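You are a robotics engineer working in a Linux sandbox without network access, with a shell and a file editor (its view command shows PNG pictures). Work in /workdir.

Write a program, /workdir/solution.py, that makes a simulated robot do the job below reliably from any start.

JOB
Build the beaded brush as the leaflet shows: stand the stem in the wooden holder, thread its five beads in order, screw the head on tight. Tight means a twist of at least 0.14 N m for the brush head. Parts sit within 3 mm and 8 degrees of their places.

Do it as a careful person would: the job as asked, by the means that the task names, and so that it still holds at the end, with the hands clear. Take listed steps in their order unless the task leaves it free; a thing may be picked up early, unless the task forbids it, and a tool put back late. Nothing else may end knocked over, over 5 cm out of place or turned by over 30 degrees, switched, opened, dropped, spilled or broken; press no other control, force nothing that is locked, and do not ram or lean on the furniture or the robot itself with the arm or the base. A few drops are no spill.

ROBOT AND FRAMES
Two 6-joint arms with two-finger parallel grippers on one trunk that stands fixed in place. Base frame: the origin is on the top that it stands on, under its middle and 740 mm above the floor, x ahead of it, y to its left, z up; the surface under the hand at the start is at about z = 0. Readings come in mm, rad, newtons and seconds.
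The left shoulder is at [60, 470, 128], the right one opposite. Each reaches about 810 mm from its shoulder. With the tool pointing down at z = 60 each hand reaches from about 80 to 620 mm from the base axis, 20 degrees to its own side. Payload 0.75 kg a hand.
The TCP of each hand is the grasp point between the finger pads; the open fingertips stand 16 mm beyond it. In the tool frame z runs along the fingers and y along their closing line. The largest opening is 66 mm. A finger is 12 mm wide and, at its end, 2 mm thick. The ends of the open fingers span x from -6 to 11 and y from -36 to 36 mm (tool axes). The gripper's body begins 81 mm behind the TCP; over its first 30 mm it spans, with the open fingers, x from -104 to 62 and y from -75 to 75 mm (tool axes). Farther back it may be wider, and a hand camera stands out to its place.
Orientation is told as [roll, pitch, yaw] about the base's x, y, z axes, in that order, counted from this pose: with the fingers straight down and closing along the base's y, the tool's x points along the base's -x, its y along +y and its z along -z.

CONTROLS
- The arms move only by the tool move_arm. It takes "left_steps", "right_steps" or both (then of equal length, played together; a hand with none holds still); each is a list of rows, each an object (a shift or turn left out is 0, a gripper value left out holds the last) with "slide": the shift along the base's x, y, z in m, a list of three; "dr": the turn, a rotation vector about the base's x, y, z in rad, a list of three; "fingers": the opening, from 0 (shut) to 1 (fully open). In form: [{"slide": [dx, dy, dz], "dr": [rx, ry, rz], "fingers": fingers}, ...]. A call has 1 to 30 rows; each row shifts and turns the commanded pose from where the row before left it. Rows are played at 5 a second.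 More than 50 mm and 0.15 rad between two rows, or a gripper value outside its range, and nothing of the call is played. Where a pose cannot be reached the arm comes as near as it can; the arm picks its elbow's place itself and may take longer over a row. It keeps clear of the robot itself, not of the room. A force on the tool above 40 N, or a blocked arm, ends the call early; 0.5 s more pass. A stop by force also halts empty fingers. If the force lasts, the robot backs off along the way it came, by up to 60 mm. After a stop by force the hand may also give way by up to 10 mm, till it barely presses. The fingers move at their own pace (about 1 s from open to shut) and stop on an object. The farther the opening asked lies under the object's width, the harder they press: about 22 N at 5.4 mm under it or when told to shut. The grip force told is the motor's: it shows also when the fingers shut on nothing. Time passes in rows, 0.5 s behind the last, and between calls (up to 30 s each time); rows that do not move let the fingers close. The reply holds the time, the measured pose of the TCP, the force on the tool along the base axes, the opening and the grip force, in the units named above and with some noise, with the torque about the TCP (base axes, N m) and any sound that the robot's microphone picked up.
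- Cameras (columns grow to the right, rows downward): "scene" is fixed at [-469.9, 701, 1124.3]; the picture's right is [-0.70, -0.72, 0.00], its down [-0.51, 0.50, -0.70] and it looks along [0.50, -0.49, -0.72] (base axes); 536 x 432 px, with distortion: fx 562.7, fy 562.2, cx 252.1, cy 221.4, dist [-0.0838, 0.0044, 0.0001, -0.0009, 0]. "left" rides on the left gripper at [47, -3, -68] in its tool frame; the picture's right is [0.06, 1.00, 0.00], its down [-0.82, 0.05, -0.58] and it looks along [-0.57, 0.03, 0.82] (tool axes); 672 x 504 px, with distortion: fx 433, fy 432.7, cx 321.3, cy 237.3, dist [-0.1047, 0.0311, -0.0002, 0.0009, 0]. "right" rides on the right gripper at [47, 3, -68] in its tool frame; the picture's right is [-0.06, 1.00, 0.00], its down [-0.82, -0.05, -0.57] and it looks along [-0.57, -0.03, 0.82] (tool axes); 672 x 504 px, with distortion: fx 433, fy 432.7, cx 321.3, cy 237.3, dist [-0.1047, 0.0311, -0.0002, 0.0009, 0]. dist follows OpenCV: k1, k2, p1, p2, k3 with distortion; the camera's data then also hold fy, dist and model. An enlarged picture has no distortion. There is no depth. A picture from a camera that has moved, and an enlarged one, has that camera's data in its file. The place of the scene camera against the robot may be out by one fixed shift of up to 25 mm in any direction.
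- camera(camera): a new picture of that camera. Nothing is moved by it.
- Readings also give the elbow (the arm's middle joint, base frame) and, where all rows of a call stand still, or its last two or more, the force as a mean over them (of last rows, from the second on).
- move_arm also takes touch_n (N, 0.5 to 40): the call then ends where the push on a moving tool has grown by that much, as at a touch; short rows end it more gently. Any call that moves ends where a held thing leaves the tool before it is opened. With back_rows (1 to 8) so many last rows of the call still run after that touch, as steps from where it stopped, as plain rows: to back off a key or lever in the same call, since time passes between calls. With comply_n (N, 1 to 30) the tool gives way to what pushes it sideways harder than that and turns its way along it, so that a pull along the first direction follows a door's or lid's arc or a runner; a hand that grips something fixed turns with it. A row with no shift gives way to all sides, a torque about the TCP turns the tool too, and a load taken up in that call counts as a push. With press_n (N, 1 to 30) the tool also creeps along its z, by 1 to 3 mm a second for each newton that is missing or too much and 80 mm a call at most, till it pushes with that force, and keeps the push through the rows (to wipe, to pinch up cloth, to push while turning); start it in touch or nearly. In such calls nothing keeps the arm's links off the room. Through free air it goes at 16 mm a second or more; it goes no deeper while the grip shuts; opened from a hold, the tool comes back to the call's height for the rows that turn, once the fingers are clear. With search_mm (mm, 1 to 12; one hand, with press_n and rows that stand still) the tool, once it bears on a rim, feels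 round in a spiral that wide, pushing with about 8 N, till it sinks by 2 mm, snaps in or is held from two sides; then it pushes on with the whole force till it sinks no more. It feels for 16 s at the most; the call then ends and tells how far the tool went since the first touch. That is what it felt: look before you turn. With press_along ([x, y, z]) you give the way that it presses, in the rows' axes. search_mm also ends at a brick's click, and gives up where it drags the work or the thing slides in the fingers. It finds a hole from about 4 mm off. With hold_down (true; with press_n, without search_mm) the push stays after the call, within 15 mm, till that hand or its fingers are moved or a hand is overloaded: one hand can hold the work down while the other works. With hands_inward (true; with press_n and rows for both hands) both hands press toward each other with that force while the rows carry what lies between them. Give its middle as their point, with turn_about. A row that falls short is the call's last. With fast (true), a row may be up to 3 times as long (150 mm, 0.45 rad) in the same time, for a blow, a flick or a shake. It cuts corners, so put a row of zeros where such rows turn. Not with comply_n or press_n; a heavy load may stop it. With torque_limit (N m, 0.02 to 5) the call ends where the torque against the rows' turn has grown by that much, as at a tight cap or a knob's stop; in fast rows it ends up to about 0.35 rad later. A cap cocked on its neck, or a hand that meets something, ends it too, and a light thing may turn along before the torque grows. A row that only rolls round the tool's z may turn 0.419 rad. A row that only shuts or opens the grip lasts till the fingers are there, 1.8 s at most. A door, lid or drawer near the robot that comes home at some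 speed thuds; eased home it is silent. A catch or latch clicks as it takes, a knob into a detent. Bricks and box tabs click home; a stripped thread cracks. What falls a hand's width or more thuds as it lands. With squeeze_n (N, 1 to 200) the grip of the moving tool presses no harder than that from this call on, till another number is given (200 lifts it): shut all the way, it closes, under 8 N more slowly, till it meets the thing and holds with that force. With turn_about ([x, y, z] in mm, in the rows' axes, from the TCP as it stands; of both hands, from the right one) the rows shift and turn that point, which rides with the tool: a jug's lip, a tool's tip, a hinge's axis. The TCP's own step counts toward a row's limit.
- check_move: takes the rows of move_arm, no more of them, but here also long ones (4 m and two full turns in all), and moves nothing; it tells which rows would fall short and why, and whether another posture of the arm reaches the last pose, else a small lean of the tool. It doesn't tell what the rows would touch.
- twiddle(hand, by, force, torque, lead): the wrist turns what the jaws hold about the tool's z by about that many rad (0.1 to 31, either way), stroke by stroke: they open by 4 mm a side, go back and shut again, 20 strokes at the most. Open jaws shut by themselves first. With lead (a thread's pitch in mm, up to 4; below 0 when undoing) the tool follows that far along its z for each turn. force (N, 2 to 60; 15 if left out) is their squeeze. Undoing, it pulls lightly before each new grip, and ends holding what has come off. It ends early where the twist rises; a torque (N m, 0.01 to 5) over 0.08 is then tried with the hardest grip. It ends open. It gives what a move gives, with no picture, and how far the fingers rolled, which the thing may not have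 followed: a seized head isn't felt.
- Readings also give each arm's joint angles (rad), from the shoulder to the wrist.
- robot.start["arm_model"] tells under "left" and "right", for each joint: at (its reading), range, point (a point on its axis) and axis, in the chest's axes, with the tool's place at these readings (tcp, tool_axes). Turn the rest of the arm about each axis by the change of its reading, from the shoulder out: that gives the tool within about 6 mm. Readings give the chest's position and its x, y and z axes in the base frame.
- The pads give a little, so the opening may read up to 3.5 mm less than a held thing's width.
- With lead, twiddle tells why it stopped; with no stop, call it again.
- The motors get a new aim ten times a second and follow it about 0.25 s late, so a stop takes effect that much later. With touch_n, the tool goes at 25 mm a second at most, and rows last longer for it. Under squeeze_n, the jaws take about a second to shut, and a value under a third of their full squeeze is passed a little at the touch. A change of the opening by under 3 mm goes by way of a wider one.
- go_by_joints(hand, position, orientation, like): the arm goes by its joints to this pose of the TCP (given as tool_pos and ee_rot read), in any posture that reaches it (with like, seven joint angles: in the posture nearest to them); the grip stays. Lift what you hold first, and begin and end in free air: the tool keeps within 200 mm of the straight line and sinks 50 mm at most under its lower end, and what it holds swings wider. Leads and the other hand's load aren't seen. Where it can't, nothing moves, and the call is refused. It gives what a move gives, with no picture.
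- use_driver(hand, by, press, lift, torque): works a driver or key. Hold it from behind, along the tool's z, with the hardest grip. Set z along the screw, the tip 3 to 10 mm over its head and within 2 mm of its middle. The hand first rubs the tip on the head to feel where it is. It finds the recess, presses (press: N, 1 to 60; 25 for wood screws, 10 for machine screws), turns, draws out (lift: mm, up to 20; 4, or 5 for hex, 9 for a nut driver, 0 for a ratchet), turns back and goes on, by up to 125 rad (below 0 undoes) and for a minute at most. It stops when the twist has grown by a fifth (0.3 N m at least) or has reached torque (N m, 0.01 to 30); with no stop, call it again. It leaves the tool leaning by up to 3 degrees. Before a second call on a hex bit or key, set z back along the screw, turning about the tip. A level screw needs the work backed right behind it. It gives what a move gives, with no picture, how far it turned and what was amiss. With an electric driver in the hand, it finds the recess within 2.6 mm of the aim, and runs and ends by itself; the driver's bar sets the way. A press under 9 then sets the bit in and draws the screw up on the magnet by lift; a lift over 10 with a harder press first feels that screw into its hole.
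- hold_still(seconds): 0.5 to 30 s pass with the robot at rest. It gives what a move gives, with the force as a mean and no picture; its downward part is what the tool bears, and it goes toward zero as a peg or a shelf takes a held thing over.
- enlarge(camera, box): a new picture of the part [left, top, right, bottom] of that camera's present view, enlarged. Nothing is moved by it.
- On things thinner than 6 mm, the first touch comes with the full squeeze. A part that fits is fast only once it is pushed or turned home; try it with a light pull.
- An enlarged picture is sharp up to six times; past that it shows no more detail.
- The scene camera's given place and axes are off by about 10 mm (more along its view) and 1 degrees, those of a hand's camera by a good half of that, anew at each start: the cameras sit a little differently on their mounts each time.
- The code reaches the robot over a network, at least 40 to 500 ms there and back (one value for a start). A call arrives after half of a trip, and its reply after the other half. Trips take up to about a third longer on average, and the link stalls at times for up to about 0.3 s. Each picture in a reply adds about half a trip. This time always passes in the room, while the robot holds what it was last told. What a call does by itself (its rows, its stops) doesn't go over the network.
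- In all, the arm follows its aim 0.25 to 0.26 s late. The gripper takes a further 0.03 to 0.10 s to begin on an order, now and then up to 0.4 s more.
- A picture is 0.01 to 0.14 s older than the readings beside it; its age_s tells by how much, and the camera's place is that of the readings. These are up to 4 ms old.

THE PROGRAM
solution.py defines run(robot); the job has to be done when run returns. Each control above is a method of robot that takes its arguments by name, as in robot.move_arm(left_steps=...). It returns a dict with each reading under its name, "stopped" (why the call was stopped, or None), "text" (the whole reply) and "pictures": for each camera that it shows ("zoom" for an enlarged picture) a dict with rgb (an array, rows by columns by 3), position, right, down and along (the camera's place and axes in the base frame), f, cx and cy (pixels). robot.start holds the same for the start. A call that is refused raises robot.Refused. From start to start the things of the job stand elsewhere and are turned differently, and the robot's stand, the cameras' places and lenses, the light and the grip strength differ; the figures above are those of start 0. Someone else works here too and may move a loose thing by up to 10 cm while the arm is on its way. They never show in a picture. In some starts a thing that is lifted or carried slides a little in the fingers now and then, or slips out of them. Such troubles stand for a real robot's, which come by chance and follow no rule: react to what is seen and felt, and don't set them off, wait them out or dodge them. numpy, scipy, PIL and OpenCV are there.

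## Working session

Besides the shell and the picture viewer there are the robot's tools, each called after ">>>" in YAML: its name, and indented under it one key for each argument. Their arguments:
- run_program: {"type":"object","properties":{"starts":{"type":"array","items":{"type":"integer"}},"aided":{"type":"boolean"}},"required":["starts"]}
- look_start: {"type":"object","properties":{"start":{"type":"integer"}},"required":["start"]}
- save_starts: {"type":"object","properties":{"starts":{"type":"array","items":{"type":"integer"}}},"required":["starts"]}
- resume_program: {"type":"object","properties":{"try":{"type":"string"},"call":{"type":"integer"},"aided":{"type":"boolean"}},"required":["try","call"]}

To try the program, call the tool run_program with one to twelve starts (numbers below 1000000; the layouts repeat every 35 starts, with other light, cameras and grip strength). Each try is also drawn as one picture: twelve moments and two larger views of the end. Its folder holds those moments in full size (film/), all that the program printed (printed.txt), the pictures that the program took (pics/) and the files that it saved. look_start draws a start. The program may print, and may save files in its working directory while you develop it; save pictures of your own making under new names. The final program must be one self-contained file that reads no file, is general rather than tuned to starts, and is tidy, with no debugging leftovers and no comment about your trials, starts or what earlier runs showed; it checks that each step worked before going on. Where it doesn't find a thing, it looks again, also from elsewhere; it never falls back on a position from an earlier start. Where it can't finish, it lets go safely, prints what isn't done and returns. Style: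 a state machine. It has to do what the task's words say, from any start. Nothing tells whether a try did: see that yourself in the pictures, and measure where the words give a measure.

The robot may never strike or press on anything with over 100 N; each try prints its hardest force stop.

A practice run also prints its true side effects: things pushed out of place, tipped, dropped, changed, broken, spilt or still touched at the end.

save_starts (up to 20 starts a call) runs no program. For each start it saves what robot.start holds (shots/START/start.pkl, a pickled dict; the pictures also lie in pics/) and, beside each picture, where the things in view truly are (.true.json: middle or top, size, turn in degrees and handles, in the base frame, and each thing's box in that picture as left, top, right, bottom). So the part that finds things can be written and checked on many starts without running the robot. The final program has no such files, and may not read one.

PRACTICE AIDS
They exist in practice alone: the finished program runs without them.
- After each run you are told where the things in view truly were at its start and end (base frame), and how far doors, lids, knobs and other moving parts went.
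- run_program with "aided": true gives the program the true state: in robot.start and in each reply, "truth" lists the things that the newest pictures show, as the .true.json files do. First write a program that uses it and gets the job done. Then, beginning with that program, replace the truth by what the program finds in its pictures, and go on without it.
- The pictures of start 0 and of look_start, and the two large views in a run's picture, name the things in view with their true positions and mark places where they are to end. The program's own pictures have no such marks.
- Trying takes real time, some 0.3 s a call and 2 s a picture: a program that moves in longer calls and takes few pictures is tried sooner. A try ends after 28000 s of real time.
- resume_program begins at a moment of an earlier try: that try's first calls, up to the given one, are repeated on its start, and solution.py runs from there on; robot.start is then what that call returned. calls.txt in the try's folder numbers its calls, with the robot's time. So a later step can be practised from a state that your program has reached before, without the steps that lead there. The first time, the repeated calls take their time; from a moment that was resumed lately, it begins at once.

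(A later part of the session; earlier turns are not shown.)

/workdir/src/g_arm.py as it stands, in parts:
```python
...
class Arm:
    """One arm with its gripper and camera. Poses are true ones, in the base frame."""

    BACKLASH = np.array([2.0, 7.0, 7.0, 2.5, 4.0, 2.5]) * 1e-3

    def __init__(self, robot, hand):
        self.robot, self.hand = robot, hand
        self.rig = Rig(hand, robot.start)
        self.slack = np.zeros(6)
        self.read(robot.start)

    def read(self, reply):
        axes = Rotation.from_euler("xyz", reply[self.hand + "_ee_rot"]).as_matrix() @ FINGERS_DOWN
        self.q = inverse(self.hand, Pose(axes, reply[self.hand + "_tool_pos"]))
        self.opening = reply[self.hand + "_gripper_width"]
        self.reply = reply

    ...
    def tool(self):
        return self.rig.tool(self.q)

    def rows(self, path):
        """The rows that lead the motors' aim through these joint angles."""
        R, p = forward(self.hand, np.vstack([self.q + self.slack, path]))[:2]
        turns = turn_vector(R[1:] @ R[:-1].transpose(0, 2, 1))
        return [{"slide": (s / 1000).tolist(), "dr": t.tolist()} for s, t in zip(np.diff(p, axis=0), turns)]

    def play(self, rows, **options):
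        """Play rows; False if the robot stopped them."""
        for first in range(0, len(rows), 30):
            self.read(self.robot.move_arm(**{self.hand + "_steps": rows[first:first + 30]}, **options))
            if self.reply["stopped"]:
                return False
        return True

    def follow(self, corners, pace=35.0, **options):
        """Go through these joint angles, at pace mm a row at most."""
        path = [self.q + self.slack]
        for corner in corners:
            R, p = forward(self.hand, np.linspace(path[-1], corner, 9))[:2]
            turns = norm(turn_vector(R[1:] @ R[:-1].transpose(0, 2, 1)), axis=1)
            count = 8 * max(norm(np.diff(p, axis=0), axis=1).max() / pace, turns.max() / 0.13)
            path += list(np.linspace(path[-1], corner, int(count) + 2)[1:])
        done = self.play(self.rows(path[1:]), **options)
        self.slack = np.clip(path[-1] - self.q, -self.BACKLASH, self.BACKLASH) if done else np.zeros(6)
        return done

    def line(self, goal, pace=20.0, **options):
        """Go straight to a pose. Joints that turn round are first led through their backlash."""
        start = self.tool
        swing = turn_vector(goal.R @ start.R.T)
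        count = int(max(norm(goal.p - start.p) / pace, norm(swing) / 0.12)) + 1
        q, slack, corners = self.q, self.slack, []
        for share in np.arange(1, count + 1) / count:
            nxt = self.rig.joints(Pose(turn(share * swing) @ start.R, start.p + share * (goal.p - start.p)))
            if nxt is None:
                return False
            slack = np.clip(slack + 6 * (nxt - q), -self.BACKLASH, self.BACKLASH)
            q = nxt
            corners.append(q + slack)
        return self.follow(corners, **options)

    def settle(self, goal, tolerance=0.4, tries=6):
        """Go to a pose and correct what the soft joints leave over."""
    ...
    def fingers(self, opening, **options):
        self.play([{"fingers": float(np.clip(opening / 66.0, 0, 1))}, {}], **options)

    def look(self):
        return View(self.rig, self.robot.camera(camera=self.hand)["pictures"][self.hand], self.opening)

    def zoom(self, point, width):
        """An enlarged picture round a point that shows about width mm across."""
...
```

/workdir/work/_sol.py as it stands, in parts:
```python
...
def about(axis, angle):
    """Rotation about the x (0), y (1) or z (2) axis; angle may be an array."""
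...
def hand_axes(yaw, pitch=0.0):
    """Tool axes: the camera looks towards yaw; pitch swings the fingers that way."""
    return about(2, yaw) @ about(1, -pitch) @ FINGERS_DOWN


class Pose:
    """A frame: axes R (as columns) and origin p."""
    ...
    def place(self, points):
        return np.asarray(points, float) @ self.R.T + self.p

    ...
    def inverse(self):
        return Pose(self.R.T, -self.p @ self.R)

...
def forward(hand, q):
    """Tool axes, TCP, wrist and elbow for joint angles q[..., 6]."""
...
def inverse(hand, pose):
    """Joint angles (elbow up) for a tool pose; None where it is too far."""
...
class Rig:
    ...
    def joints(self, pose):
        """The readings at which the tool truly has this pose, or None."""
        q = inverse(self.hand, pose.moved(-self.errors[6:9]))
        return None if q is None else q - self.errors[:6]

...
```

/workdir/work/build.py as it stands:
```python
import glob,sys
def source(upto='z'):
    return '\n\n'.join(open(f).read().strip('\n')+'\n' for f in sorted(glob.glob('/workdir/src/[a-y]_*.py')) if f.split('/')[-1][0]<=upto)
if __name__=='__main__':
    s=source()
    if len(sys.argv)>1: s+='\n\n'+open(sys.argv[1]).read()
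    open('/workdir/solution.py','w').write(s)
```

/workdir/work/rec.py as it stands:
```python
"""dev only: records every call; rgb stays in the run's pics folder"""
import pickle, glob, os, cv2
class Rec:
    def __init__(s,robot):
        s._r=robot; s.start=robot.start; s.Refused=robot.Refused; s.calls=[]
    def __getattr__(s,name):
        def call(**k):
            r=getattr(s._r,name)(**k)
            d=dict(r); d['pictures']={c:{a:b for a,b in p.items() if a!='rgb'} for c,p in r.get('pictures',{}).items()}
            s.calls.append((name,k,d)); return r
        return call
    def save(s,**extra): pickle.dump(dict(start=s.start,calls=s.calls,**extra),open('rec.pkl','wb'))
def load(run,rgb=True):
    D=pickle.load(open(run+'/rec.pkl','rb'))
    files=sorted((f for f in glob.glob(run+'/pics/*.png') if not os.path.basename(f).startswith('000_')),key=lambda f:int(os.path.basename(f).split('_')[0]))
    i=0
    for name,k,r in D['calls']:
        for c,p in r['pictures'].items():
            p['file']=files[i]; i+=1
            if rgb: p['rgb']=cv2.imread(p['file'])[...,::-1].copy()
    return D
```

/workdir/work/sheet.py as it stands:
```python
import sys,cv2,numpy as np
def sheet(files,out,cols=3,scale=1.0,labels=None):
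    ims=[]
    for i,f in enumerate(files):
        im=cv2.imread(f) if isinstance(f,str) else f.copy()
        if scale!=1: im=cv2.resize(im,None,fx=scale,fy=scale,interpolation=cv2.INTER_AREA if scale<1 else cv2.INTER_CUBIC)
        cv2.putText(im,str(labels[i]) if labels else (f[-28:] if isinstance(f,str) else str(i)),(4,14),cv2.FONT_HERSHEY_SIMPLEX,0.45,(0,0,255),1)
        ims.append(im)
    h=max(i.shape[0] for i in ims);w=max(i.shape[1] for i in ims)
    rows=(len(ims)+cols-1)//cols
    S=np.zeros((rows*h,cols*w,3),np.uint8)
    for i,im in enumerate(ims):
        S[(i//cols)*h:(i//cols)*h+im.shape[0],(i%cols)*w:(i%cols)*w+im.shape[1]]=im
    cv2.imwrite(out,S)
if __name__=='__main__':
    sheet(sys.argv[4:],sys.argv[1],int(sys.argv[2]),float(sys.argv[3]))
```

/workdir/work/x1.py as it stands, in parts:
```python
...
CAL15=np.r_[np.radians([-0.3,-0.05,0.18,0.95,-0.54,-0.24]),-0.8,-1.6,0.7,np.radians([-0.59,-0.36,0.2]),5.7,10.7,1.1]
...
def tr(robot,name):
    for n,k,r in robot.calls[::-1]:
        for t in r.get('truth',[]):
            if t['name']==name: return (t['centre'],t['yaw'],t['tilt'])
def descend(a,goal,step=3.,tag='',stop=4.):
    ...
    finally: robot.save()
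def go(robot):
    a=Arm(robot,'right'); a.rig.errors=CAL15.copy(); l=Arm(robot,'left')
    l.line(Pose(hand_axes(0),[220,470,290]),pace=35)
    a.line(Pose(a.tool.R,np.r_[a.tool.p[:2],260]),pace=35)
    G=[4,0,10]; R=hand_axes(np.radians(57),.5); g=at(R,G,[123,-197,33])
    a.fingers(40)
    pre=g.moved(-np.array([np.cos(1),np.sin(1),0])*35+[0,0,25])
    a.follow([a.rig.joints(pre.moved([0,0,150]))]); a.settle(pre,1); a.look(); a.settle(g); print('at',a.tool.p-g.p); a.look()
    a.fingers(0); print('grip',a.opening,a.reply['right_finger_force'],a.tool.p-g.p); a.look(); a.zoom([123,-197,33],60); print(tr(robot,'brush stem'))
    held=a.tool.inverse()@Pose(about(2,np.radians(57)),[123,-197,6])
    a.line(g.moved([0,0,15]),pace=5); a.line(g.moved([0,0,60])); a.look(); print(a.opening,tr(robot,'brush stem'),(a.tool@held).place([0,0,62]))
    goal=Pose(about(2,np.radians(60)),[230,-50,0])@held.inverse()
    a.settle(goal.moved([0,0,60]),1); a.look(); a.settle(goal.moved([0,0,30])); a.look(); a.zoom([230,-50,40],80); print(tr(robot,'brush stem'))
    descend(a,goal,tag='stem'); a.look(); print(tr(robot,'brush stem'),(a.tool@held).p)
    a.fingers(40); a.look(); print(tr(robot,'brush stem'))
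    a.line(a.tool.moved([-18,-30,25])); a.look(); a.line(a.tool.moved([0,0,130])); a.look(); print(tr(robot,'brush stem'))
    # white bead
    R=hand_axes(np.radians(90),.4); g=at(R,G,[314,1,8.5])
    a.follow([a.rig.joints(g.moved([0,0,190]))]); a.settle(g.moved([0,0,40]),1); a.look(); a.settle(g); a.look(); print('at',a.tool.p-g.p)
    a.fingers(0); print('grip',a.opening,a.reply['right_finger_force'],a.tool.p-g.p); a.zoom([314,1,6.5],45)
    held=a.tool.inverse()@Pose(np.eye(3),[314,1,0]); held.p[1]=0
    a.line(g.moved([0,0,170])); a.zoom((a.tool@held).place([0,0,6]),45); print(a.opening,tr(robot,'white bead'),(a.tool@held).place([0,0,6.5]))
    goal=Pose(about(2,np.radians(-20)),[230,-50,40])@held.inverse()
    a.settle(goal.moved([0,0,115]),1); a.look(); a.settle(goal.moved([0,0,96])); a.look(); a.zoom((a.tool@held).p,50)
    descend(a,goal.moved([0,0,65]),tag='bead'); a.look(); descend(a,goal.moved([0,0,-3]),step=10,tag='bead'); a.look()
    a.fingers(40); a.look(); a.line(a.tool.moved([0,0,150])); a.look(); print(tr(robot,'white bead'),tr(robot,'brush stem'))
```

```bash
cd /workdir && python3 - <<'E'
p='src/g_arm.py'; s=open(p).read()
s=s.replace("BACKLASH = np.array([2.0, 7.0, 7.0, 2.5, 4.0, 2.5]) * 1e-3","BACKLASH = np.array([1.0, 8.0, 8.0, 1.0, 2.0, 1.0]) * 1e-3")
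s=s.replace('''        done = self.play(self.rows(path[1:]), **options)
        self.slack = np.clip(path[-1] - self.q, -self.BACKLASH, self.BACKLASH) if done else np.zeros(6)
        return done
''','''        before = self.q
        done = self.play(self.rows(path[1:]), **options)
        moved = self.q - before
        slack = np.where((abs(moved) > 0.002) & (moved * (path[-1] - path[-2]) > 0), np.sign(moved), path[-1] - self.q)
        self.slack = np.clip(slack, -self.BACKLASH, self.BACKLASH) if done else np.zeros(6)
        return done
''')
s=s.replace("slack + 6 * (nxt - q)","slack + 3 * (nxt - q)")
open(p,'w').write(s)
s=open('work/x1.py').read(); s=s[:s.index('def go(robot)')]; open('work/xlib.py','w').write(s)
E
cat work/xlib.py > work/x3.py; cat >> work/x3.py <<'E'
def brief(r): return [l for l in r['text'].split('\n') if not l.startswith(('left','chest','right_joint','right_elbow','right_ee'))]
def go(robot):
    st=pickle.load(open('/workdir/shots/15/start.pkl','rb'))
    real=robot.start; robot.start=st; a=Arm(robot,'right'); a.read(real); a.rig.errors=CAL15.copy()
    R=hand_axes(np.radians(120),0); g=Pose(R,[175,-224,52]); a.fingers(56)
    a.line(Pose(a.tool.R,np.r_[a.tool.p[:2],220])); a.follow([a.rig.joints(g.moved([0,0,170]))]); a.settle(g.moved([0,0,50]),1); a.look(); a.settle(g.moved([0,0,10]),.5);descend(a,g,tag='g'); a.look()
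    a.fingers(0); print('grip',a.opening,a.tool.p-g.p); a.look(); a.zoom([175,-224,35],80)
    held=a.tool.inverse()@Pose(np.eye(3),[175,-224,0]); print(held.p)
    a.line(g.moved([0,0,175])); a.look(); print(tr(robot,'brush head'),(a.tool@held).place([0,0,34.5]))
    goal=Pose(about(2,np.radians(-30)),[230,-50,134])@held.inverse()
    a.settle(goal.moved([0,0,40]),1); a.look(); a.settle(goal.moved([0,0,15]),.5); a.look()
    descend(a,goal.moved([0,0,-8]),step=2,tag='h',stop=3); a.look(); print(tr(robot,'brush head'),tr(robot,'brush stem'))
    for i in range(3):
        r=robot.twiddle(hand='right',by=25,force=15,torque=0.2,lead=0.7); a.read(r); print(brief(r),a.tool.p-goal.p); a.look(); print(tr(robot,'brush head'),tr(robot,'brush stem'))
import pickle
E
python3 work/build.py work/x3.py; tail -3 runs/012_start15/calls.txt
```

```text
102 85.3 s camera
103 87.5 s move_arm
104 87.6 s camera
```

>>> resume_program:
  try: "012_start15"
  call: 103
  aided: true

```text
start 15: the program ran to its end; ended at 228 s after 48 calls; force stops 0; side effects: bb head is still touched; picture: runs/014_start15/film.png
truly, at the start (base frame, mm): brush stem middle [123.0, -197.0, 68.0], turned -93.0 degrees; teal bead middle [108.0, 89.0, 9.0], turned 38.0 degrees; white bead middle [314.0, 1.0, 7.0], turned 8.0 degrees; pink bead middle [100.0, -8.0, 10.0], turned 68.0 degrees; gold bead middle [122.0, 42.0, 6.0], turned 2.0 degrees; purple bead middle [320.0, 143.0, 9.0], turned -147.0 degrees; brush head middle [175.0, -224.0, 35.0], turned -161.0 degrees; leaflet middle [465.0, -113.0, 133.0], turned -87.0 degrees; orange bead middle [245.0, 210.0, 19.0], turned -90.0 degrees; parts board middle [122.0, -227.0, 12.0], turned -93.0 degrees; black bead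 middle [195.0, 185.0, 17.0], turned -90.0 degrees; parts board middle [220.0, 160.0, 9.0], turned -90.0 degrees
truly, at the end (base frame, mm): brush stem middle [231.0, -51.0, 72.0], turned -94.0 degrees; teal bead middle [108.0, 89.0, 9.0], turned 38.0 degrees; white bead middle [230.0, -51.0, 53.0], turned -17.0 degrees; pink bead middle [100.0, -8.0, 10.0], turned 68.0 degrees; gold bead middle [122.0, 42.0, 6.0], turned 2.0 degrees; purple bead middle [320.0, 143.0, 9.0], turned -147.0 degrees; brush head middle [233.0, -52.0, 163.0], turned 174.0 degrees; leaflet middle [465.0, -113.0, 133.0], turned -87.0 degrees; parts board middle [122.0, -227.0, 12.0], turned -93.0 degrees; parts board middle [220.0, 160.0, 9.0], turned -90.0 degrees; black bead middle [195.0, 185.0, 17.0], turned -90.0 degrees
g [0.77 0.32 7.56] F [0.7 0.7 4.5] short 0.0 
g [-0.93  0.6   4.06] F [1.  0.9 4.9] short 0.0 
g [-0.61 -1.01  0.27] F [-0.3  1.7  5.5] short 0.0 
grip 28.1 [-0.32 -1.81 -0.64]
[-1.56 -1.37 51.35]
([176.0, -217.0, 210.0], -161.0, 0) [ 176.83 -216.04  209.09]
h [ 0.56  0.07 20.47] F [ 5.9 15.6  3.5] short 0.0 
h [-0.54 -0.12 18.68] F [3.9 8.  1.9] short 0.0 
h [ 0.15 -0.43 18.27] F [3.3 8.  4.5] short 1.6 
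h [ 0.15 -0.93 15.77] F [4.6 8.7 3.9] short 0.0 
h [-0.36 -0.44 15.75] F [1.5 1.7 1.1] short 2.0 
h [-0.35  0.87 15.38] F [2.2 6.7 4.1] short 3.6 
([228.0, -49.0, 176.0], 169.0, 0) ([230.0, -50.0, 72.0], -90.0, 0)
['time_s: 177.1', 'right_tool_pos: [228.9, -51.3, 210.6]', 'right_force: [-3.2, -8.7, -5.3]', 'right_ft_torque: [0.35, -0.08, 0.04]', 'right_gripper_width: 65.7', 'right_finger_force: 0.1', 'stopped: the force on the tool changed by as much as was asked; the commanded pose is now the measured one', 'fingers rolled: 6.109', 'strokes: 4'] [-1.13  0.01 25.37]
([230.0, -50.0, 163.0], 180.0, 0) ([230.0, -50.0, 72.0], -93.0, 0)
['time_s: 203.4', 'right_tool_pos: [231.6, -52.5, 211.8]', 'right_force: [1.0, 5.3, 3.2]', 'right_ft_torque: [-0.24, 0.05, 0.01]', 'right_gripper_width: 28.5', 'right_finger_force: 16.4', 'fingers rolled: 0.052', 'strokes: 3', 'stopped: the arm has no room for the strokes'] [ 1.6  -1.17 26.63]
([230.0, -50.0, 163.0], 174.0, 0) ([230.0, -50.0, 72.0], -95.0, 0)
['time_s: 227.4', 'right_tool_pos: [235.3, -54.5, 212.5]', 'right_force: [0.5, 4.4, 3.0]', 'right_ft_torque: [-0.18, 0.03, 0.02]', 'right_gripper_width: 28.9', 'right_finger_force: 12.9', 'fingers rolled: 0.052', 'strokes: 3', 'stopped: the arm has no room for the strokes'] [ 5.33 -3.15 27.37]
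([233.0, -52.0, 163.0], 174.0, 1) ([231.0, -51.0, 72.0], -94.0, 1)
```

```bash
cd /workdir && python3 work/sheet.py work/s0.png 4 0.7 $(ls runs/014_start15/pics/*.png | grep -v 000_ | tail -12); tail -50 runs/014_start15/calls.txt | tr '\n' ';'
```

```text
102 85.3 s camera;103 87.5 s move_arm;104 89.1 s move_arm;105 90.1 s move_arm;106 92.3 s move_arm;107 94.3 s move_arm;108 95.1 s move_arm;109 95.9 s move_arm;110 96.7 s move_arm;111 97.4 s move_arm;112 97.5 s camera;113 98.6 s move_arm;114 99.3 s move_arm;115 100.1 s move_arm;116 100.9 s move_arm;117 101.7 s move_arm;118 102.5 s move_arm;119 103.3 s move_arm;120 104.1 s move_arm;121 104.8 s move_arm;122 104.9 s camera;123 106.4 s move_arm;124 106.5 s camera;125 106.6 s enlarge;126 109.0 s move_arm;127 109.1 s camera;128 111.7 s move_arm;129 112.5 s move_arm;130 113.3 s move_arm;131 113.4 s camera;132 114.4 s move_arm;133 115.2 s move_arm;134 116.0 s move_arm;135 116.8 s move_arm;136 117.7 s move_arm;137 118.5 s move_arm;138 118.5 s camera;139 119.4 s move_arm;140 120.2 s move_arm;141 121.0 s move_arm;142 121.7 s move_arm;143 122.7 s move_arm;144 123.5 s move_arm;145 123.6 s camera;146 177.1 s twiddle;147 177.2 s camera;148 203.4 s twiddle;149 203.5 s camera;150 227.4 s twiddle;151 227.4 s camera;
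```

View /workdir/work/s0.png

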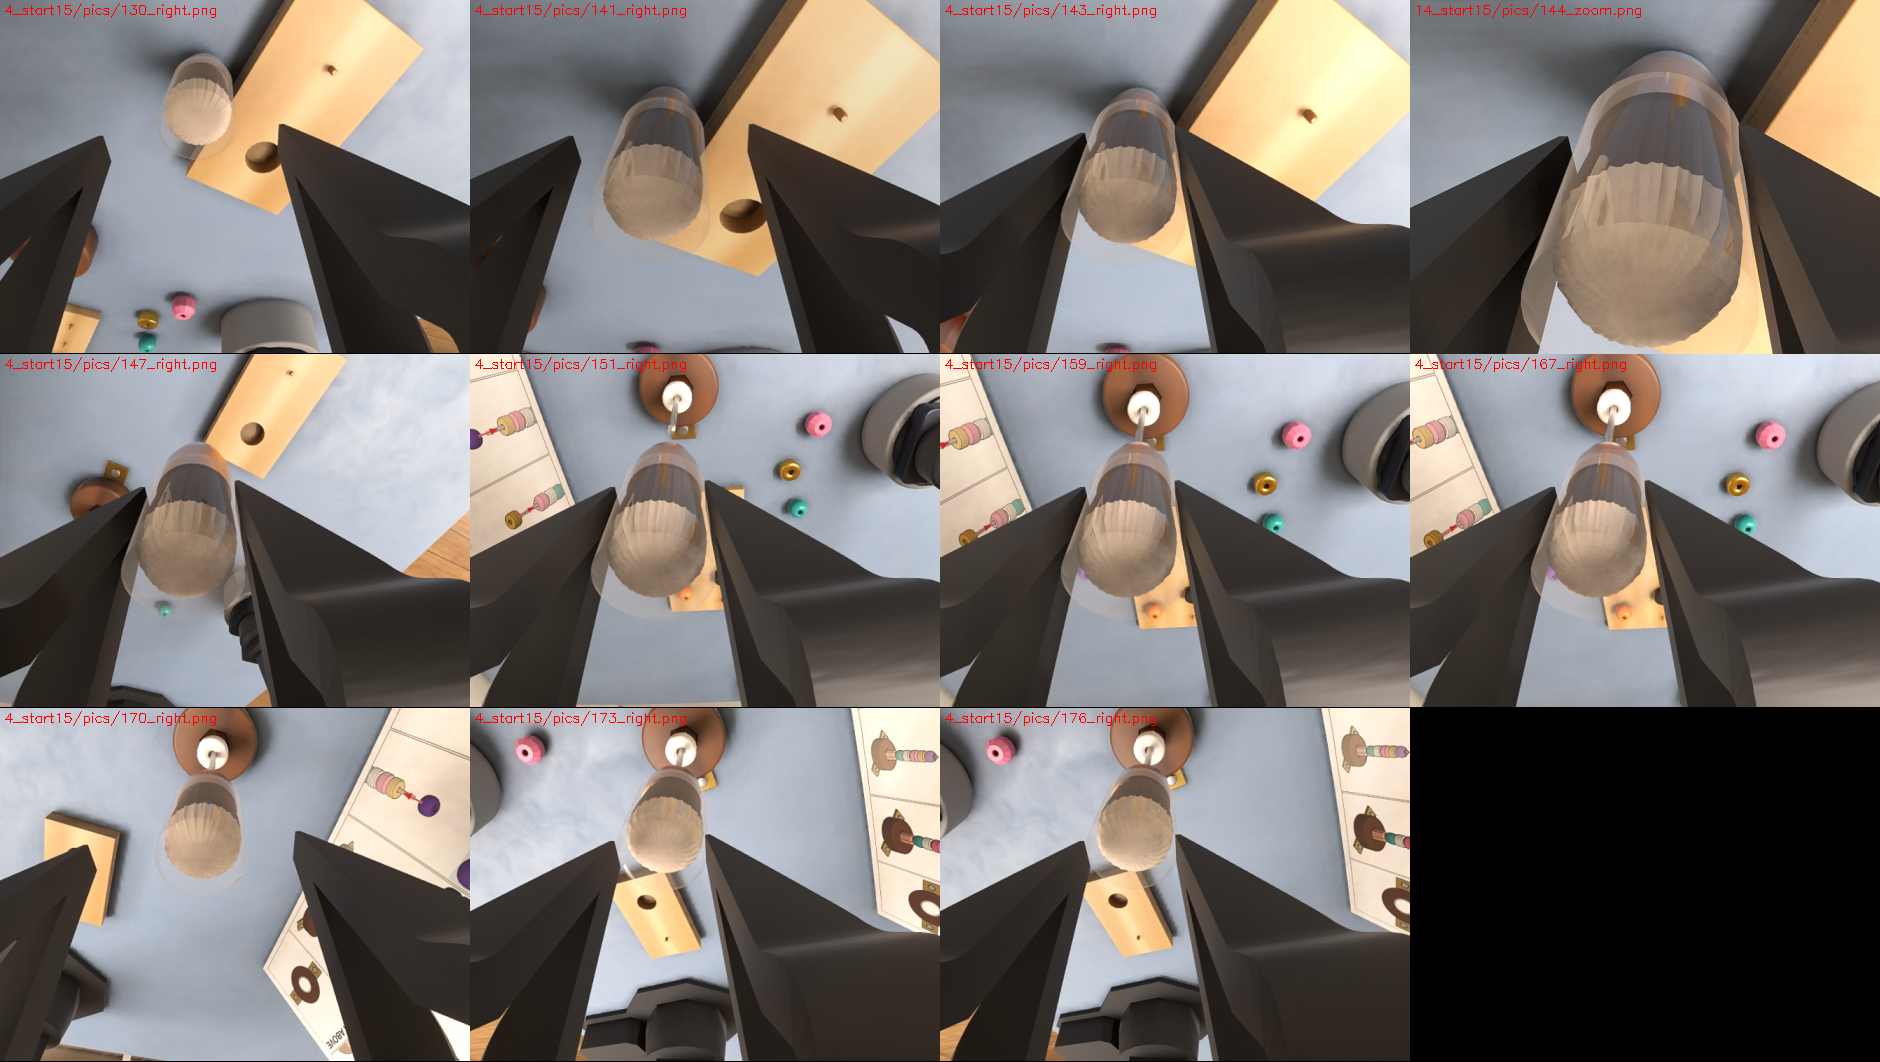

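```bash
cd /workdir && cat >> work/xlib.py <<'E'
import pickle
def brief(r): return [l for l in r['text'].split('\n') if not l.startswith(('left','chest','right_joint','right_elbow','right_ee'))]
def resumed(robot):
    st=pickle.load(open('/workdir/shots/15/start.pkl','rb'))
    real=robot.start; robot.start=st; a=Arm(robot,'right'); a.read(real); a.rig.errors=CAL15.copy(); return a
def down(a,goal,step=2.,tag='',lim=6,show=False):
    F=[]
    for i in range(60):
        z0=a.tool.p[2]
        if z0<goal.p[2]+0.3: return True
        a.line(Pose(goal.R,np.r_[goal.p[:2],max(goal.p[2],z0-step)])); f=a.reply['right_force'][2]
        if show: print(tag,a.tool.p-goal.p,'F',np.array(a.reply['right_force']))
        if len(F)>1 and f>np.median(F)+lim: return False
        F.append(f)
E
cat work/xlib.py > work/x3.py; cat >> work/x3.py <<'E'
def go(robot):
    a=resumed(robot)
    held=Pose(hand_axes(np.radians(120)).T,[-1.56,-1.37,51.35])
    goal=Pose(about(2,np.radians(-30)),[230,-50,134])@held.inverse()
    for dx in(3.5,2.5,1.5,0):
        a.line(goal.moved([0,0,25])); a.settle(goal.moved([dx,0,10]),.6)
        ok=down(a,goal.moved([dx,0,-10]),show=dx==0); a.look(); print(dx,ok,a.tool.p-goal.p,tr(robot,'brush head'),tr(robot,'brush stem'))
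    def roll(d,**k):
        a.slack[:]=0; n=int(abs(d)/.15)+1; a.play([{'dr':list(forward('right',a.q)[0][:,2]*d/n)}]*n+[{}],**k)
    print('q5',a.q[5])
    cmd=a.q[5]
    for stroke in range(3):
        for i in range(10):
            roll(.3); cmd+=.3; a.look(); print('lag %.3f'%(cmd-a.q[5]),a.tool.p-goal.p,np.array(a.reply['right_force']),a.reply['right_ft_torque'],tr(robot,'brush head'),tr(robot,'brush stem')[1],a.reply['stopped'],a.reply.get('sound',''))
            if abs(a.reply['right_ft_torque'][2])>.12: break
        else:
            a.fingers(40); roll(-3); cmd-=3; a.fingers(0); continue
        break
    print(brief(a.reply))
E
python3 work/build.py work/x3.py
```

```text
(no output)
```

>>> resume_program:
  try: "014_start15"
  call: 144
  aided: true

```text
start 15: the program ran to its end; ended at 243 s after 134 calls; force stops 0; side effects: bb head is still touched; picture: runs/015_start15/film.png
truly, at the start (base frame, mm): brush stem middle [123.0, -197.0, 68.0], turned -93.0 degrees; teal bead middle [108.0, 89.0, 9.0], turned 38.0 degrees; white bead middle [314.0, 1.0, 7.0], turned 8.0 degrees; pink bead middle [100.0, -8.0, 10.0], turned 68.0 degrees; gold bead middle [122.0, 42.0, 6.0], turned 2.0 degrees; purple bead middle [320.0, 143.0, 9.0], turned -147.0 degrees; brush head middle [175.0, -224.0, 35.0], turned -161.0 degrees; leaflet middle [465.0, -113.0, 133.0], turned -87.0 degrees; orange bead middle [245.0, 210.0, 19.0], turned -90.0 degrees; parts board middle [122.0, -227.0, 12.0], turned -93.0 degrees; black bead middle [195.0, 185.0, 17.0], turned -90.0 degrees; parts board middle [220.0, 160.0, 9.0], turned -90.0 degrees
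truly, at the end (base frame, mm): brush stem middle [228.0, -50.0, 72.0], turned -91.0 degrees; teal bead middle [108.0, 89.0, 9.0], turned 38.0 degrees; white bead middle [228.0, -50.0, 53.0], turned -12.0 degrees; pink bead middle [100.0, -8.0, 10.0], turned 68.0 degrees; gold bead middle [122.0, 42.0, 6.0], turned 2.0 degrees; purple bead middle [320.0, 143.0, 9.0], turned -147.0 degrees; brush head middle [224.0, -50.0, 163.0], turned 17.0 degrees; leaflet middle [465.0, -113.0, 133.0], turned -87.0 degrees; parts board middle [122.0, -227.0, 12.0], turned -93.0 degrees; parts board middle [220.0, 160.0, 9.0], turned -90.0 degrees; black bead middle [195.0, 185.0, 17.0], turned -90.0 degrees; orange bead middle [245.0, 210.0, 19.0], turned -90.0 degrees
 -18.0, 2) -93.0 None 
lag -0.013 [-6.33  1.23 -8.94] [ -5.3 -11.4   0. ] [0.48, 0.1, 0.06] ([223.0, -49.0, 163.0], -36.0, 3) -93.0 None 
lag -0.014 [-7.24  1.83 -9.05] [-4.3 -9.8  0.8] [0.56, 0.06, 0.09] ([222.0, -49.0, 163.0], -53.0, 3) -92.0 None 
lag -0.019 [-7.74  2.22 -8.96] [-3.2 -8.1 -0.7] [0.55, 0.14, 0.06] ([222.0, -49.0, 163.0], -70.0, 3) -92.0 None 
lag -0.018 [-7.94  2.82 -8.76] [-4.5 -8.7 -0.3] [0.56, 0.06, 0.07] ([222.0, -48.0, 163.0], -87.0, 3) -92.0 None 
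lag -0.016 [-7.54  3.02 -8.67] [-2.8 -5.8 -0.1] [0.54, 0.13, 0.09] ([222.0, -48.0, 163.0], -104.0, 3) -92.0 None 
lag -0.022 [-6.54  3.32 -8.39] [ -4.1 -10.7  -0.2] [0.57, 0.02, 0.07] ([224.0, -49.0, 164.0], -122.0, 3) -92.0 None 
lag -0.021 [-5.84  3.31 -8.6 ] [-2.  -8.  -0.1] [0.24, 0.18, 0.02] ([224.0, -49.0, 163.0], -139.0, 2) -93.0 None 
lag -0.019 [-5.54  2.11 -8.62] [-1.2 -0.8  1.8] [-0.03, 0.01, 0.09] ([224.0, -50.0, 163.0], -156.0, 2) -93.0 None 
lag -0.023 [-6.85  2.81 -8.83] [-2.9 -5.7 -0.3] [0.32, -0.1, 0.06] ([222.0, -50.0, 163.0], -173.0, 3) -92.0 None 
lag -0.021 [-7.24  0.83 -9.04] [ -4.8 -10.7   0.8] [0.25, 0.14, 0.08] ([223.0, -48.0, 163.0], 171.0, 3) -92.0 None 
lag -0.019 [-9.05  1.63 -9.04] [ -5.6 -12.2  -1. ] [0.23, 0.23, 0.09] ([222.0, -48.0, 163.0], 155.0, 4) -92.0 None 
lag -0.024 [-10.65   2.82  -8.95] [-5.4 -8.7  0.4] [0.54, 0.32, 0.07] ([221.0, -47.0, 163.0], 138.0, 4) -91.0 None 
lag -0.020 [-10.75   3.52  -8.65] [-3.9 -5.2 -0.1] [0.59, 0.31, 0.11] ([221.0, -47.0, 163.0], 121.0, 4) -91.0 None 
lag -0.020 [-10.64   4.92  -8.75] [-5.  -6.9  0.1] [0.69, 0.22, 0.12] ([221.0, -47.0, 163.0], 104.0, 4) -90.0 None 
lag -0.020 [-8.64  4.81 -8.67] [-4.3 -7.8 -0.4] [0.98, -0.04, 0.11] ([223.0, -48.0, 163.0], 86.0, 3) -91.0 None 
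lag -0.023 [-6.13  3.81 -8.2 ] [-2.2 -7.7 -0.1] [0.78, -0.11, 0.09] ([225.0, -50.0, 163.0], 68.0, 2) -91.0 None 
lag -0.027 [-5.94  2.71 -8.4 ] [-3.1 -8.   0. ] [0.57, -0.13, 0.12] ([225.0, -51.0, 163.0], 50.0, 2) -93.0 None 
lag -0.025 [-6.04  2.01 -8.31] [-2.4 -7.4 -0.2] [0.37, -0.07, 0.09] ([224.0, -53.0, 163.0], 32.0, 2) -93.0 None 
lag -0.024 [-6.24  1.71 -8.41] [ -4.5 -12.8  -0.8] [0.41, 0.03, 0.06] ([223.0, -53.0, 163.0], 15.0, 3) -92.0 None 
['time_s: 242.6', 'right_tool_pos: [225.2, -51.5, 176.4]', 'right_force: [-3.0, -7.8, 0.1]', 'right_mean force: [-3.44, -9.72, -1.03]', 'right_ft_torque: [0.12, -0.12, -0.02]', 'right_gripper_width: 28.1', 'right_finger_force: 32.8', "right joints allow a turn about the tool's z of: [3.316, -2.618]"]
```

```bash
cd /workdir && head -32 runs/015_start15/printed.txt
```

```text
3.5 False [ 2.44  0.19 -5.51] ([231.0, -50.0, 163.0], 169.0, 0) ([231.0, -50.0, 72.0], -90.0, 0)
2.5 False [ 2.94  0.29 -5.52] ([231.0, -50.0, 163.0], 169.0, 0) ([231.0, -50.0, 72.0], -90.0, 0)
1.5 False [ 1.84 -0.12 -5.63] ([230.0, -50.0, 163.0], 169.0, 0) ([230.0, -50.0, 72.0], -90.0, 0)
 [-0.06  0.31 17.17] F [ 5.3 11.2  4.3]
 [ 0.53  0.11 16.16] F [ 6.3 11.1  6.2]
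 [ 1.03 -0.5  13.66] F [ 4.8 12.3  3.7]
 [ 0.93 -0.8  11.77] F [ 6.2 10.3  3.7]
 [ 0.93 -0.8   9.57] F [6.1 9.3 4.8]
 [ 0.83 -0.71  7.27] F [6.  7.5 3.6]
 [ 0.53 -0.52  4.76] F [ 2.5 -0.9 -0.5]
 [ 0.43 -0.42  4.77] F [2.7 0.1 1.6]
 [-0.48  0.18  4.67] F [5.4 5.1 8. ]
 [-0.58  0.28  4.57] F [ 5.2  8.2 11.8]
0 False [-0.58  0.28 -5.43] ([228.0, -50.0, 163.0], 169.0, 0) ([229.0, -50.0, 72.0], -90.0, 1)
q5 -0.3782001122461093
lag 0.007 [-0.67  1.18 -5.41] [4.6 5.5 9.8] [-0.33, -0.28, 0.06] ([228.0, -49.0, 163.0], 152.0, 1) -90.0 None 
lag 0.011 [-0.37  0.98 -5.52] [ 5.5  9.5 12.3] [-0.37, -0.25, 0.06] ([229.0, -49.0, 163.0], 135.0, 0) -91.0 None 
lag 0.004 [-0.68  0.47 -5.72] [ 1.3 -4.6  3.3] [0.25, -0.28, 0.03] ([229.0, -50.0, 163.0], 118.0, 0) -91.0 None 
lag 0.004 [-1.08  0.27 -5.72] [ 0.9 -5.   3.2] [0.24, -0.26, 0.11] ([228.0, -50.0, 163.0], 100.0, 0) -91.0 None 
lag 0.006 [-1.69  0.76 -5.84] [ 3.7  2.6 10.5] [-0.65, 0.03, 0.02] ([228.0, -50.0, 163.0], 84.0, 1) -91.0 None 
lag -0.005 [-2.19  1.06 -5.85] [2.4 1.2 8.1] [-0.3, 0.01, 0.04] ([228.0, -50.0, 163.0], 66.0, 1) -92.0 None 
lag -0.006 [-2.29  1.05 -5.75] [ 3.9  5.6 11.8] [-0.42, 0.14, -0.01] ([227.0, -50.0, 163.0], 49.0, 1) -92.0 None 
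lag -0.005 [-2.5   1.25 -5.75] [3.3 2.5 7. ] [-0.17, 0.04, 0.01] ([227.0, -50.0, 163.0], 32.0, 1) -93.0 None 
lag -0.006 [-2.4   1.44 -5.86] [ 4.   7.2 11.4] [-0.32, 0.07, 0.02] ([227.0, -50.0, 163.0], 14.0, 1) -93.0 None 
lag -0.005 [-2.1   1.34 -5.87] [4.  5.9 9.9] [-0.24, 0.1, 0.03] ([227.0, -50.0, 163.0], -3.0, 1) -94.0 None 
lag -0.008 [-5.03  0.24 -8.83] [ -4.8 -10.8   0.4] [0.28, -0.02, 0.07] ([224.0, -50.0, 163.0], -18.0, 2) -93.0 None 
lag -0.013 [-6.33  1.23 -8.94] [ -5.3 -11.4   0. ] [0.48, 0.1, 0.06] ([223.0, -49.0, 163.0], -36.0, 3) -93.0 None 
lag -0.014 [-7.24  1.83 -9.05] [-4.3 -9.8  0.8] [0.56, 0.06, 0.09] ([222.0, -49.0, 163.0], -53.0, 3) -92.0 None 
lag -0.019 [-7.74  2.22 -8.96] [-3.2 -8.1 -0.7] [0.55, 0.14, 0.06] ([222.0, -49.0, 163.0], -70.0, 3) -92.0 None 
lag -0.018 [-7.94  2.82 -8.76] [-4.5 -8.7 -0.3] [0.56, 0.06, 0.07] ([222.0, -48.0, 163.0], -87.0, 3) -92.0 None 
lag -0.016 [-7.54  3.02 -8.67] [-2.8 -5.8 -0.1] [0.54, 0.13, 0.09] ([222.0, -48.0, 163.0], -104.0, 3) -92.0 None 
lag -0.022 [-6.54  3.32 -8.39] [ -4.1 -10.7  -0.2] [0.57, 0.02, 0.07] ([224.0, -49.0, 164.0], -122.0, 3) -92.0 None 
```

```bash
cd /workdir && cat work/xlib.py > work/x3.py; cat >> work/x3.py <<'E'
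def go(robot):
    a=resumed(robot)
    held=Pose(hand_axes(np.radians(120)).T,[-1.56,-1.37,51.35])
    goal=Pose(about(2,np.radians(-30)),[230,-50,134])@held.inverse()
    a.line(goal.moved([0,0,25])); a.settle(goal.moved([0,0,10]),.6); down(a,goal.moved([0,0,-10])); a.fingers(42)
    P=np.array([230,-50,180.]); tz=lambda:float(np.array(a.reply['right_ft_torque'])@a.tool.axis)
    def say(t): a.look(); print(t,a.tool.p-P,np.array(a.reply['right_force']),'tz %.2f'%tz(),tr(robot,'brush head'),tr(robot,'brush stem')[1],(a.reply['stopped'] or '')[:40],a.reply.get('sound',''))
    for stroke in range(12):
        a.line(Pose(hand_axes(3.0),P)); a.settle(Pose(hand_axes(3.0),P),.7,4); a.fingers(0); say('shut'); done=False
        for yaw in(2.0,1.0,0.0):
            ok=a.line(Pose(hand_axes(yaw),P),torque_limit=.08); say('roll')
            if not ok: done=True; break
        if done: break
        a.fingers(42)
    print(brief(a.reply))
    for i in range(40):
        a.slack[:]=0; q0=a.q[5]; a.play(a.rows([a.q+[0,0,0,0,0,.03]])+[{}]); say('fine %.3f'%(a.q[5]-q0))
        if 'crack' in a.reply['text']: print(brief(a.reply)); break
E
python3 work/build.py work/x3.py
```

```text
(no output)
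```

>>> resume_program:
  try: "014_start15"
  call: 144
  aided: true

```text
start 15: the program ran to its end; ended at 313 s after 187 calls; force stops 0; side effects: bb head is still touched; picture: runs/016_start15/film.png
truly, at the start (base frame, mm): brush stem middle [123.0, -197.0, 68.0], turned -93.0 degrees; teal bead middle [108.0, 89.0, 9.0], turned 38.0 degrees; white bead middle [314.0, 1.0, 7.0], turned 8.0 degrees; pink bead middle [100.0, -8.0, 10.0], turned 68.0 degrees; gold bead middle [122.0, 42.0, 6.0], turned 2.0 degrees; purple bead middle [320.0, 143.0, 9.0], turned -147.0 degrees; brush head middle [175.0, -224.0, 35.0], turned -161.0 degrees; leaflet middle [465.0, -113.0, 133.0], turned -87.0 degrees; orange bead middle [245.0, 210.0, 19.0], turned -90.0 degrees; parts board middle [122.0, -227.0, 12.0], turned -93.0 degrees; black bead middle [195.0, 185.0, 17.0], turned -90.0 degrees; parts board middle [220.0, 160.0, 9.0], turned -90.0 degrees
truly, at the end (base frame, mm): brush stem middle [229.0, -50.0, 74.0], turned -99.0 degrees; teal bead middle [108.0, 89.0, 9.0], turned 38.0 degrees; white bead middle [230.0, -49.0, 54.0], turned -21.0 degrees; pink bead middle [100.0, -8.0, 10.0], turned 68.0 degrees; gold bead middle [122.0, 42.0, 6.0], turned 2.0 degrees; purple bead middle [320.0, 143.0, 9.0], turned -147.0 degrees; brush head middle [229.0, -50.0, 163.0], turned 159.0 degrees; leaflet middle [465.0, -113.0, 133.0], turned -87.0 degrees; parts board middle [122.0, -227.0, 12.0], turned -93.0 degrees; parts board middle [220.0, 160.0, 9.0], turned -90.0 degrees; black bead middle [195.0, 185.0, 17.0], turned -90.0 degrees; orange bead middle [245.0, 210.0, 19.0], turned -90.0 degrees
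229.0, -51.0, 163.0], 160.0, 0) -98.0  
fine 0.033 [-1.36 -0.11  2.72] [-1.3 -3.3 -1.9] tz -0.40 ([229.0, -51.0, 163.0], 160.0, 0) -98.0  
fine 0.027 [-1.66  0.1   2.83] [-0.3 -3.5 -4.5] tz -0.45 ([229.0, -51.0, 163.0], 159.0, 1) -99.0  
fine 0.026 [-1.57 -0.4   2.92] [2.2 5.1 3.7] tz -0.45 ([229.0, -51.0, 163.0], 159.0, 1) -99.0  
fine 0.026 [-1.46 -0.1   2.83] [2.4 5.4 3.8] tz -0.46 ([229.0, -51.0, 163.0], 159.0, 1) -100.0  
fine 0.034 [-1.26  0.59  2.73] [3.7 6.7 6.5] tz -0.58 ([229.0, -51.0, 163.0], 158.0, 0) -100.0  
fine 0.028 [-1.57 -0.21  2.72] [-1.5 -8.1 -6.8] tz -0.58 ([229.0, -52.0, 163.0], 158.0, 1) -101.0  
fine 0.032 [-1.77 -0.11  2.82] [1.2 0.3 0.6] tz -0.60 ([229.0, -52.0, 163.0], 158.0, 1) -101.0  
fine 0.032 [-1.77  0.19  2.72] [2.1 4.2 3. ] tz -0.53 ([229.0, -52.0, 163.0], 158.0, 1) -100.0  
fine 0.027 [-1.67  0.19  2.71] [1.2 1.  1.1] tz -0.55 ([229.0, -51.0, 163.0], 158.0, 1) -100.0  
fine 0.037 [-1.77  0.09  2.81] [-2.5 -8.3 -5.9] tz -0.49 ([229.0, -51.0, 163.0], 159.0, 1) -100.0  
fine 0.037 [-1.87  0.19  2.9 ] [-0.5 -2.3 -2.1] tz -0.44 ([229.0, -51.0, 163.0], 159.0, 1) -99.0  
fine 0.032 [-2.17  0.49  2.91] [-2.5 -5.9 -5.1] tz -0.35 ([228.0, -51.0, 163.0], 160.0, 1) -99.0  
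fine 0.027 [-2.07  0.39  3.02] [2.4 5.6 3.7] tz -0.33 ([228.0, -51.0, 163.0], 160.0, 1) -98.0  
fine 0.032 [-2.07  0.29  3.01] [0.7 1.  0.9] tz -0.39 ([228.0, -51.0, 163.0], 160.0, 1) -98.0  
fine 0.026 [-2.07  0.28  3.  ] [0.3 1.9 0.6] tz -0.38 ([228.0, -50.0, 163.0], 160.0, 1) -99.0  
fine 0.031 [-2.17  0.28  3.  ] [ 0.4  0.  -0.7] tz -0.48 ([228.0, -50.0, 163.0], 159.0, 1) -99.0  
fine 0.026 [-2.18  0.48  2.79] [ 5.3 11.6  9.2] tz -0.49 ([228.0, -50.0, 163.0], 159.0, 1) -100.0  
fine 0.022 [-2.38 -0.62  2.99] [-1.3 -4.7 -2. ] tz -0.60 ([228.0, -51.0, 163.0], 158.0, 1) -100.0  
fine 0.029 [-2.28 -0.42  2.99] [-0.6 -2.1 -0.6] tz -0.59 ([228.0, -51.0, 163.0], 158.0, 1) -100.0  
fine 0.026 [-2.18 -0.42  3.09] [-1.  -6.2 -4.3] tz -0.60 ([228.0, -50.0, 163.0], 158.0, 1) -101.0  
fine 0.038 [-2.18 -0.22  3.09] [0.2 0.5 0.9] tz -0.56 ([228.0, -51.0, 163.0], 158.0, 1) -100.0  
fine 0.034 [-1.98 -0.22  3.19] [-2.1 -6.9 -3.8] tz -0.56 ([228.0, -50.0, 163.0], 158.0, 1) -100.0  
fine 0.034 [-2.08 -0.22  2.88] [-1.9 -5.4 -3.6] tz -0.52 ([228.0, -50.0, 163.0], 159.0, 1) -100.0  
fine 0.028 [-2.08 -0.12  2.99] [-0.9 -2.  -1.2] tz -0.44 ([228.0, -50.0, 163.0], 159.0, 1) -100.0  
fine 0.031 [-1.98 -0.12  2.98] [ 0.3 -2.  -0.4] tz -0.40 ([229.0, -50.0, 163.0], 159.0, 1) -99.0
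```

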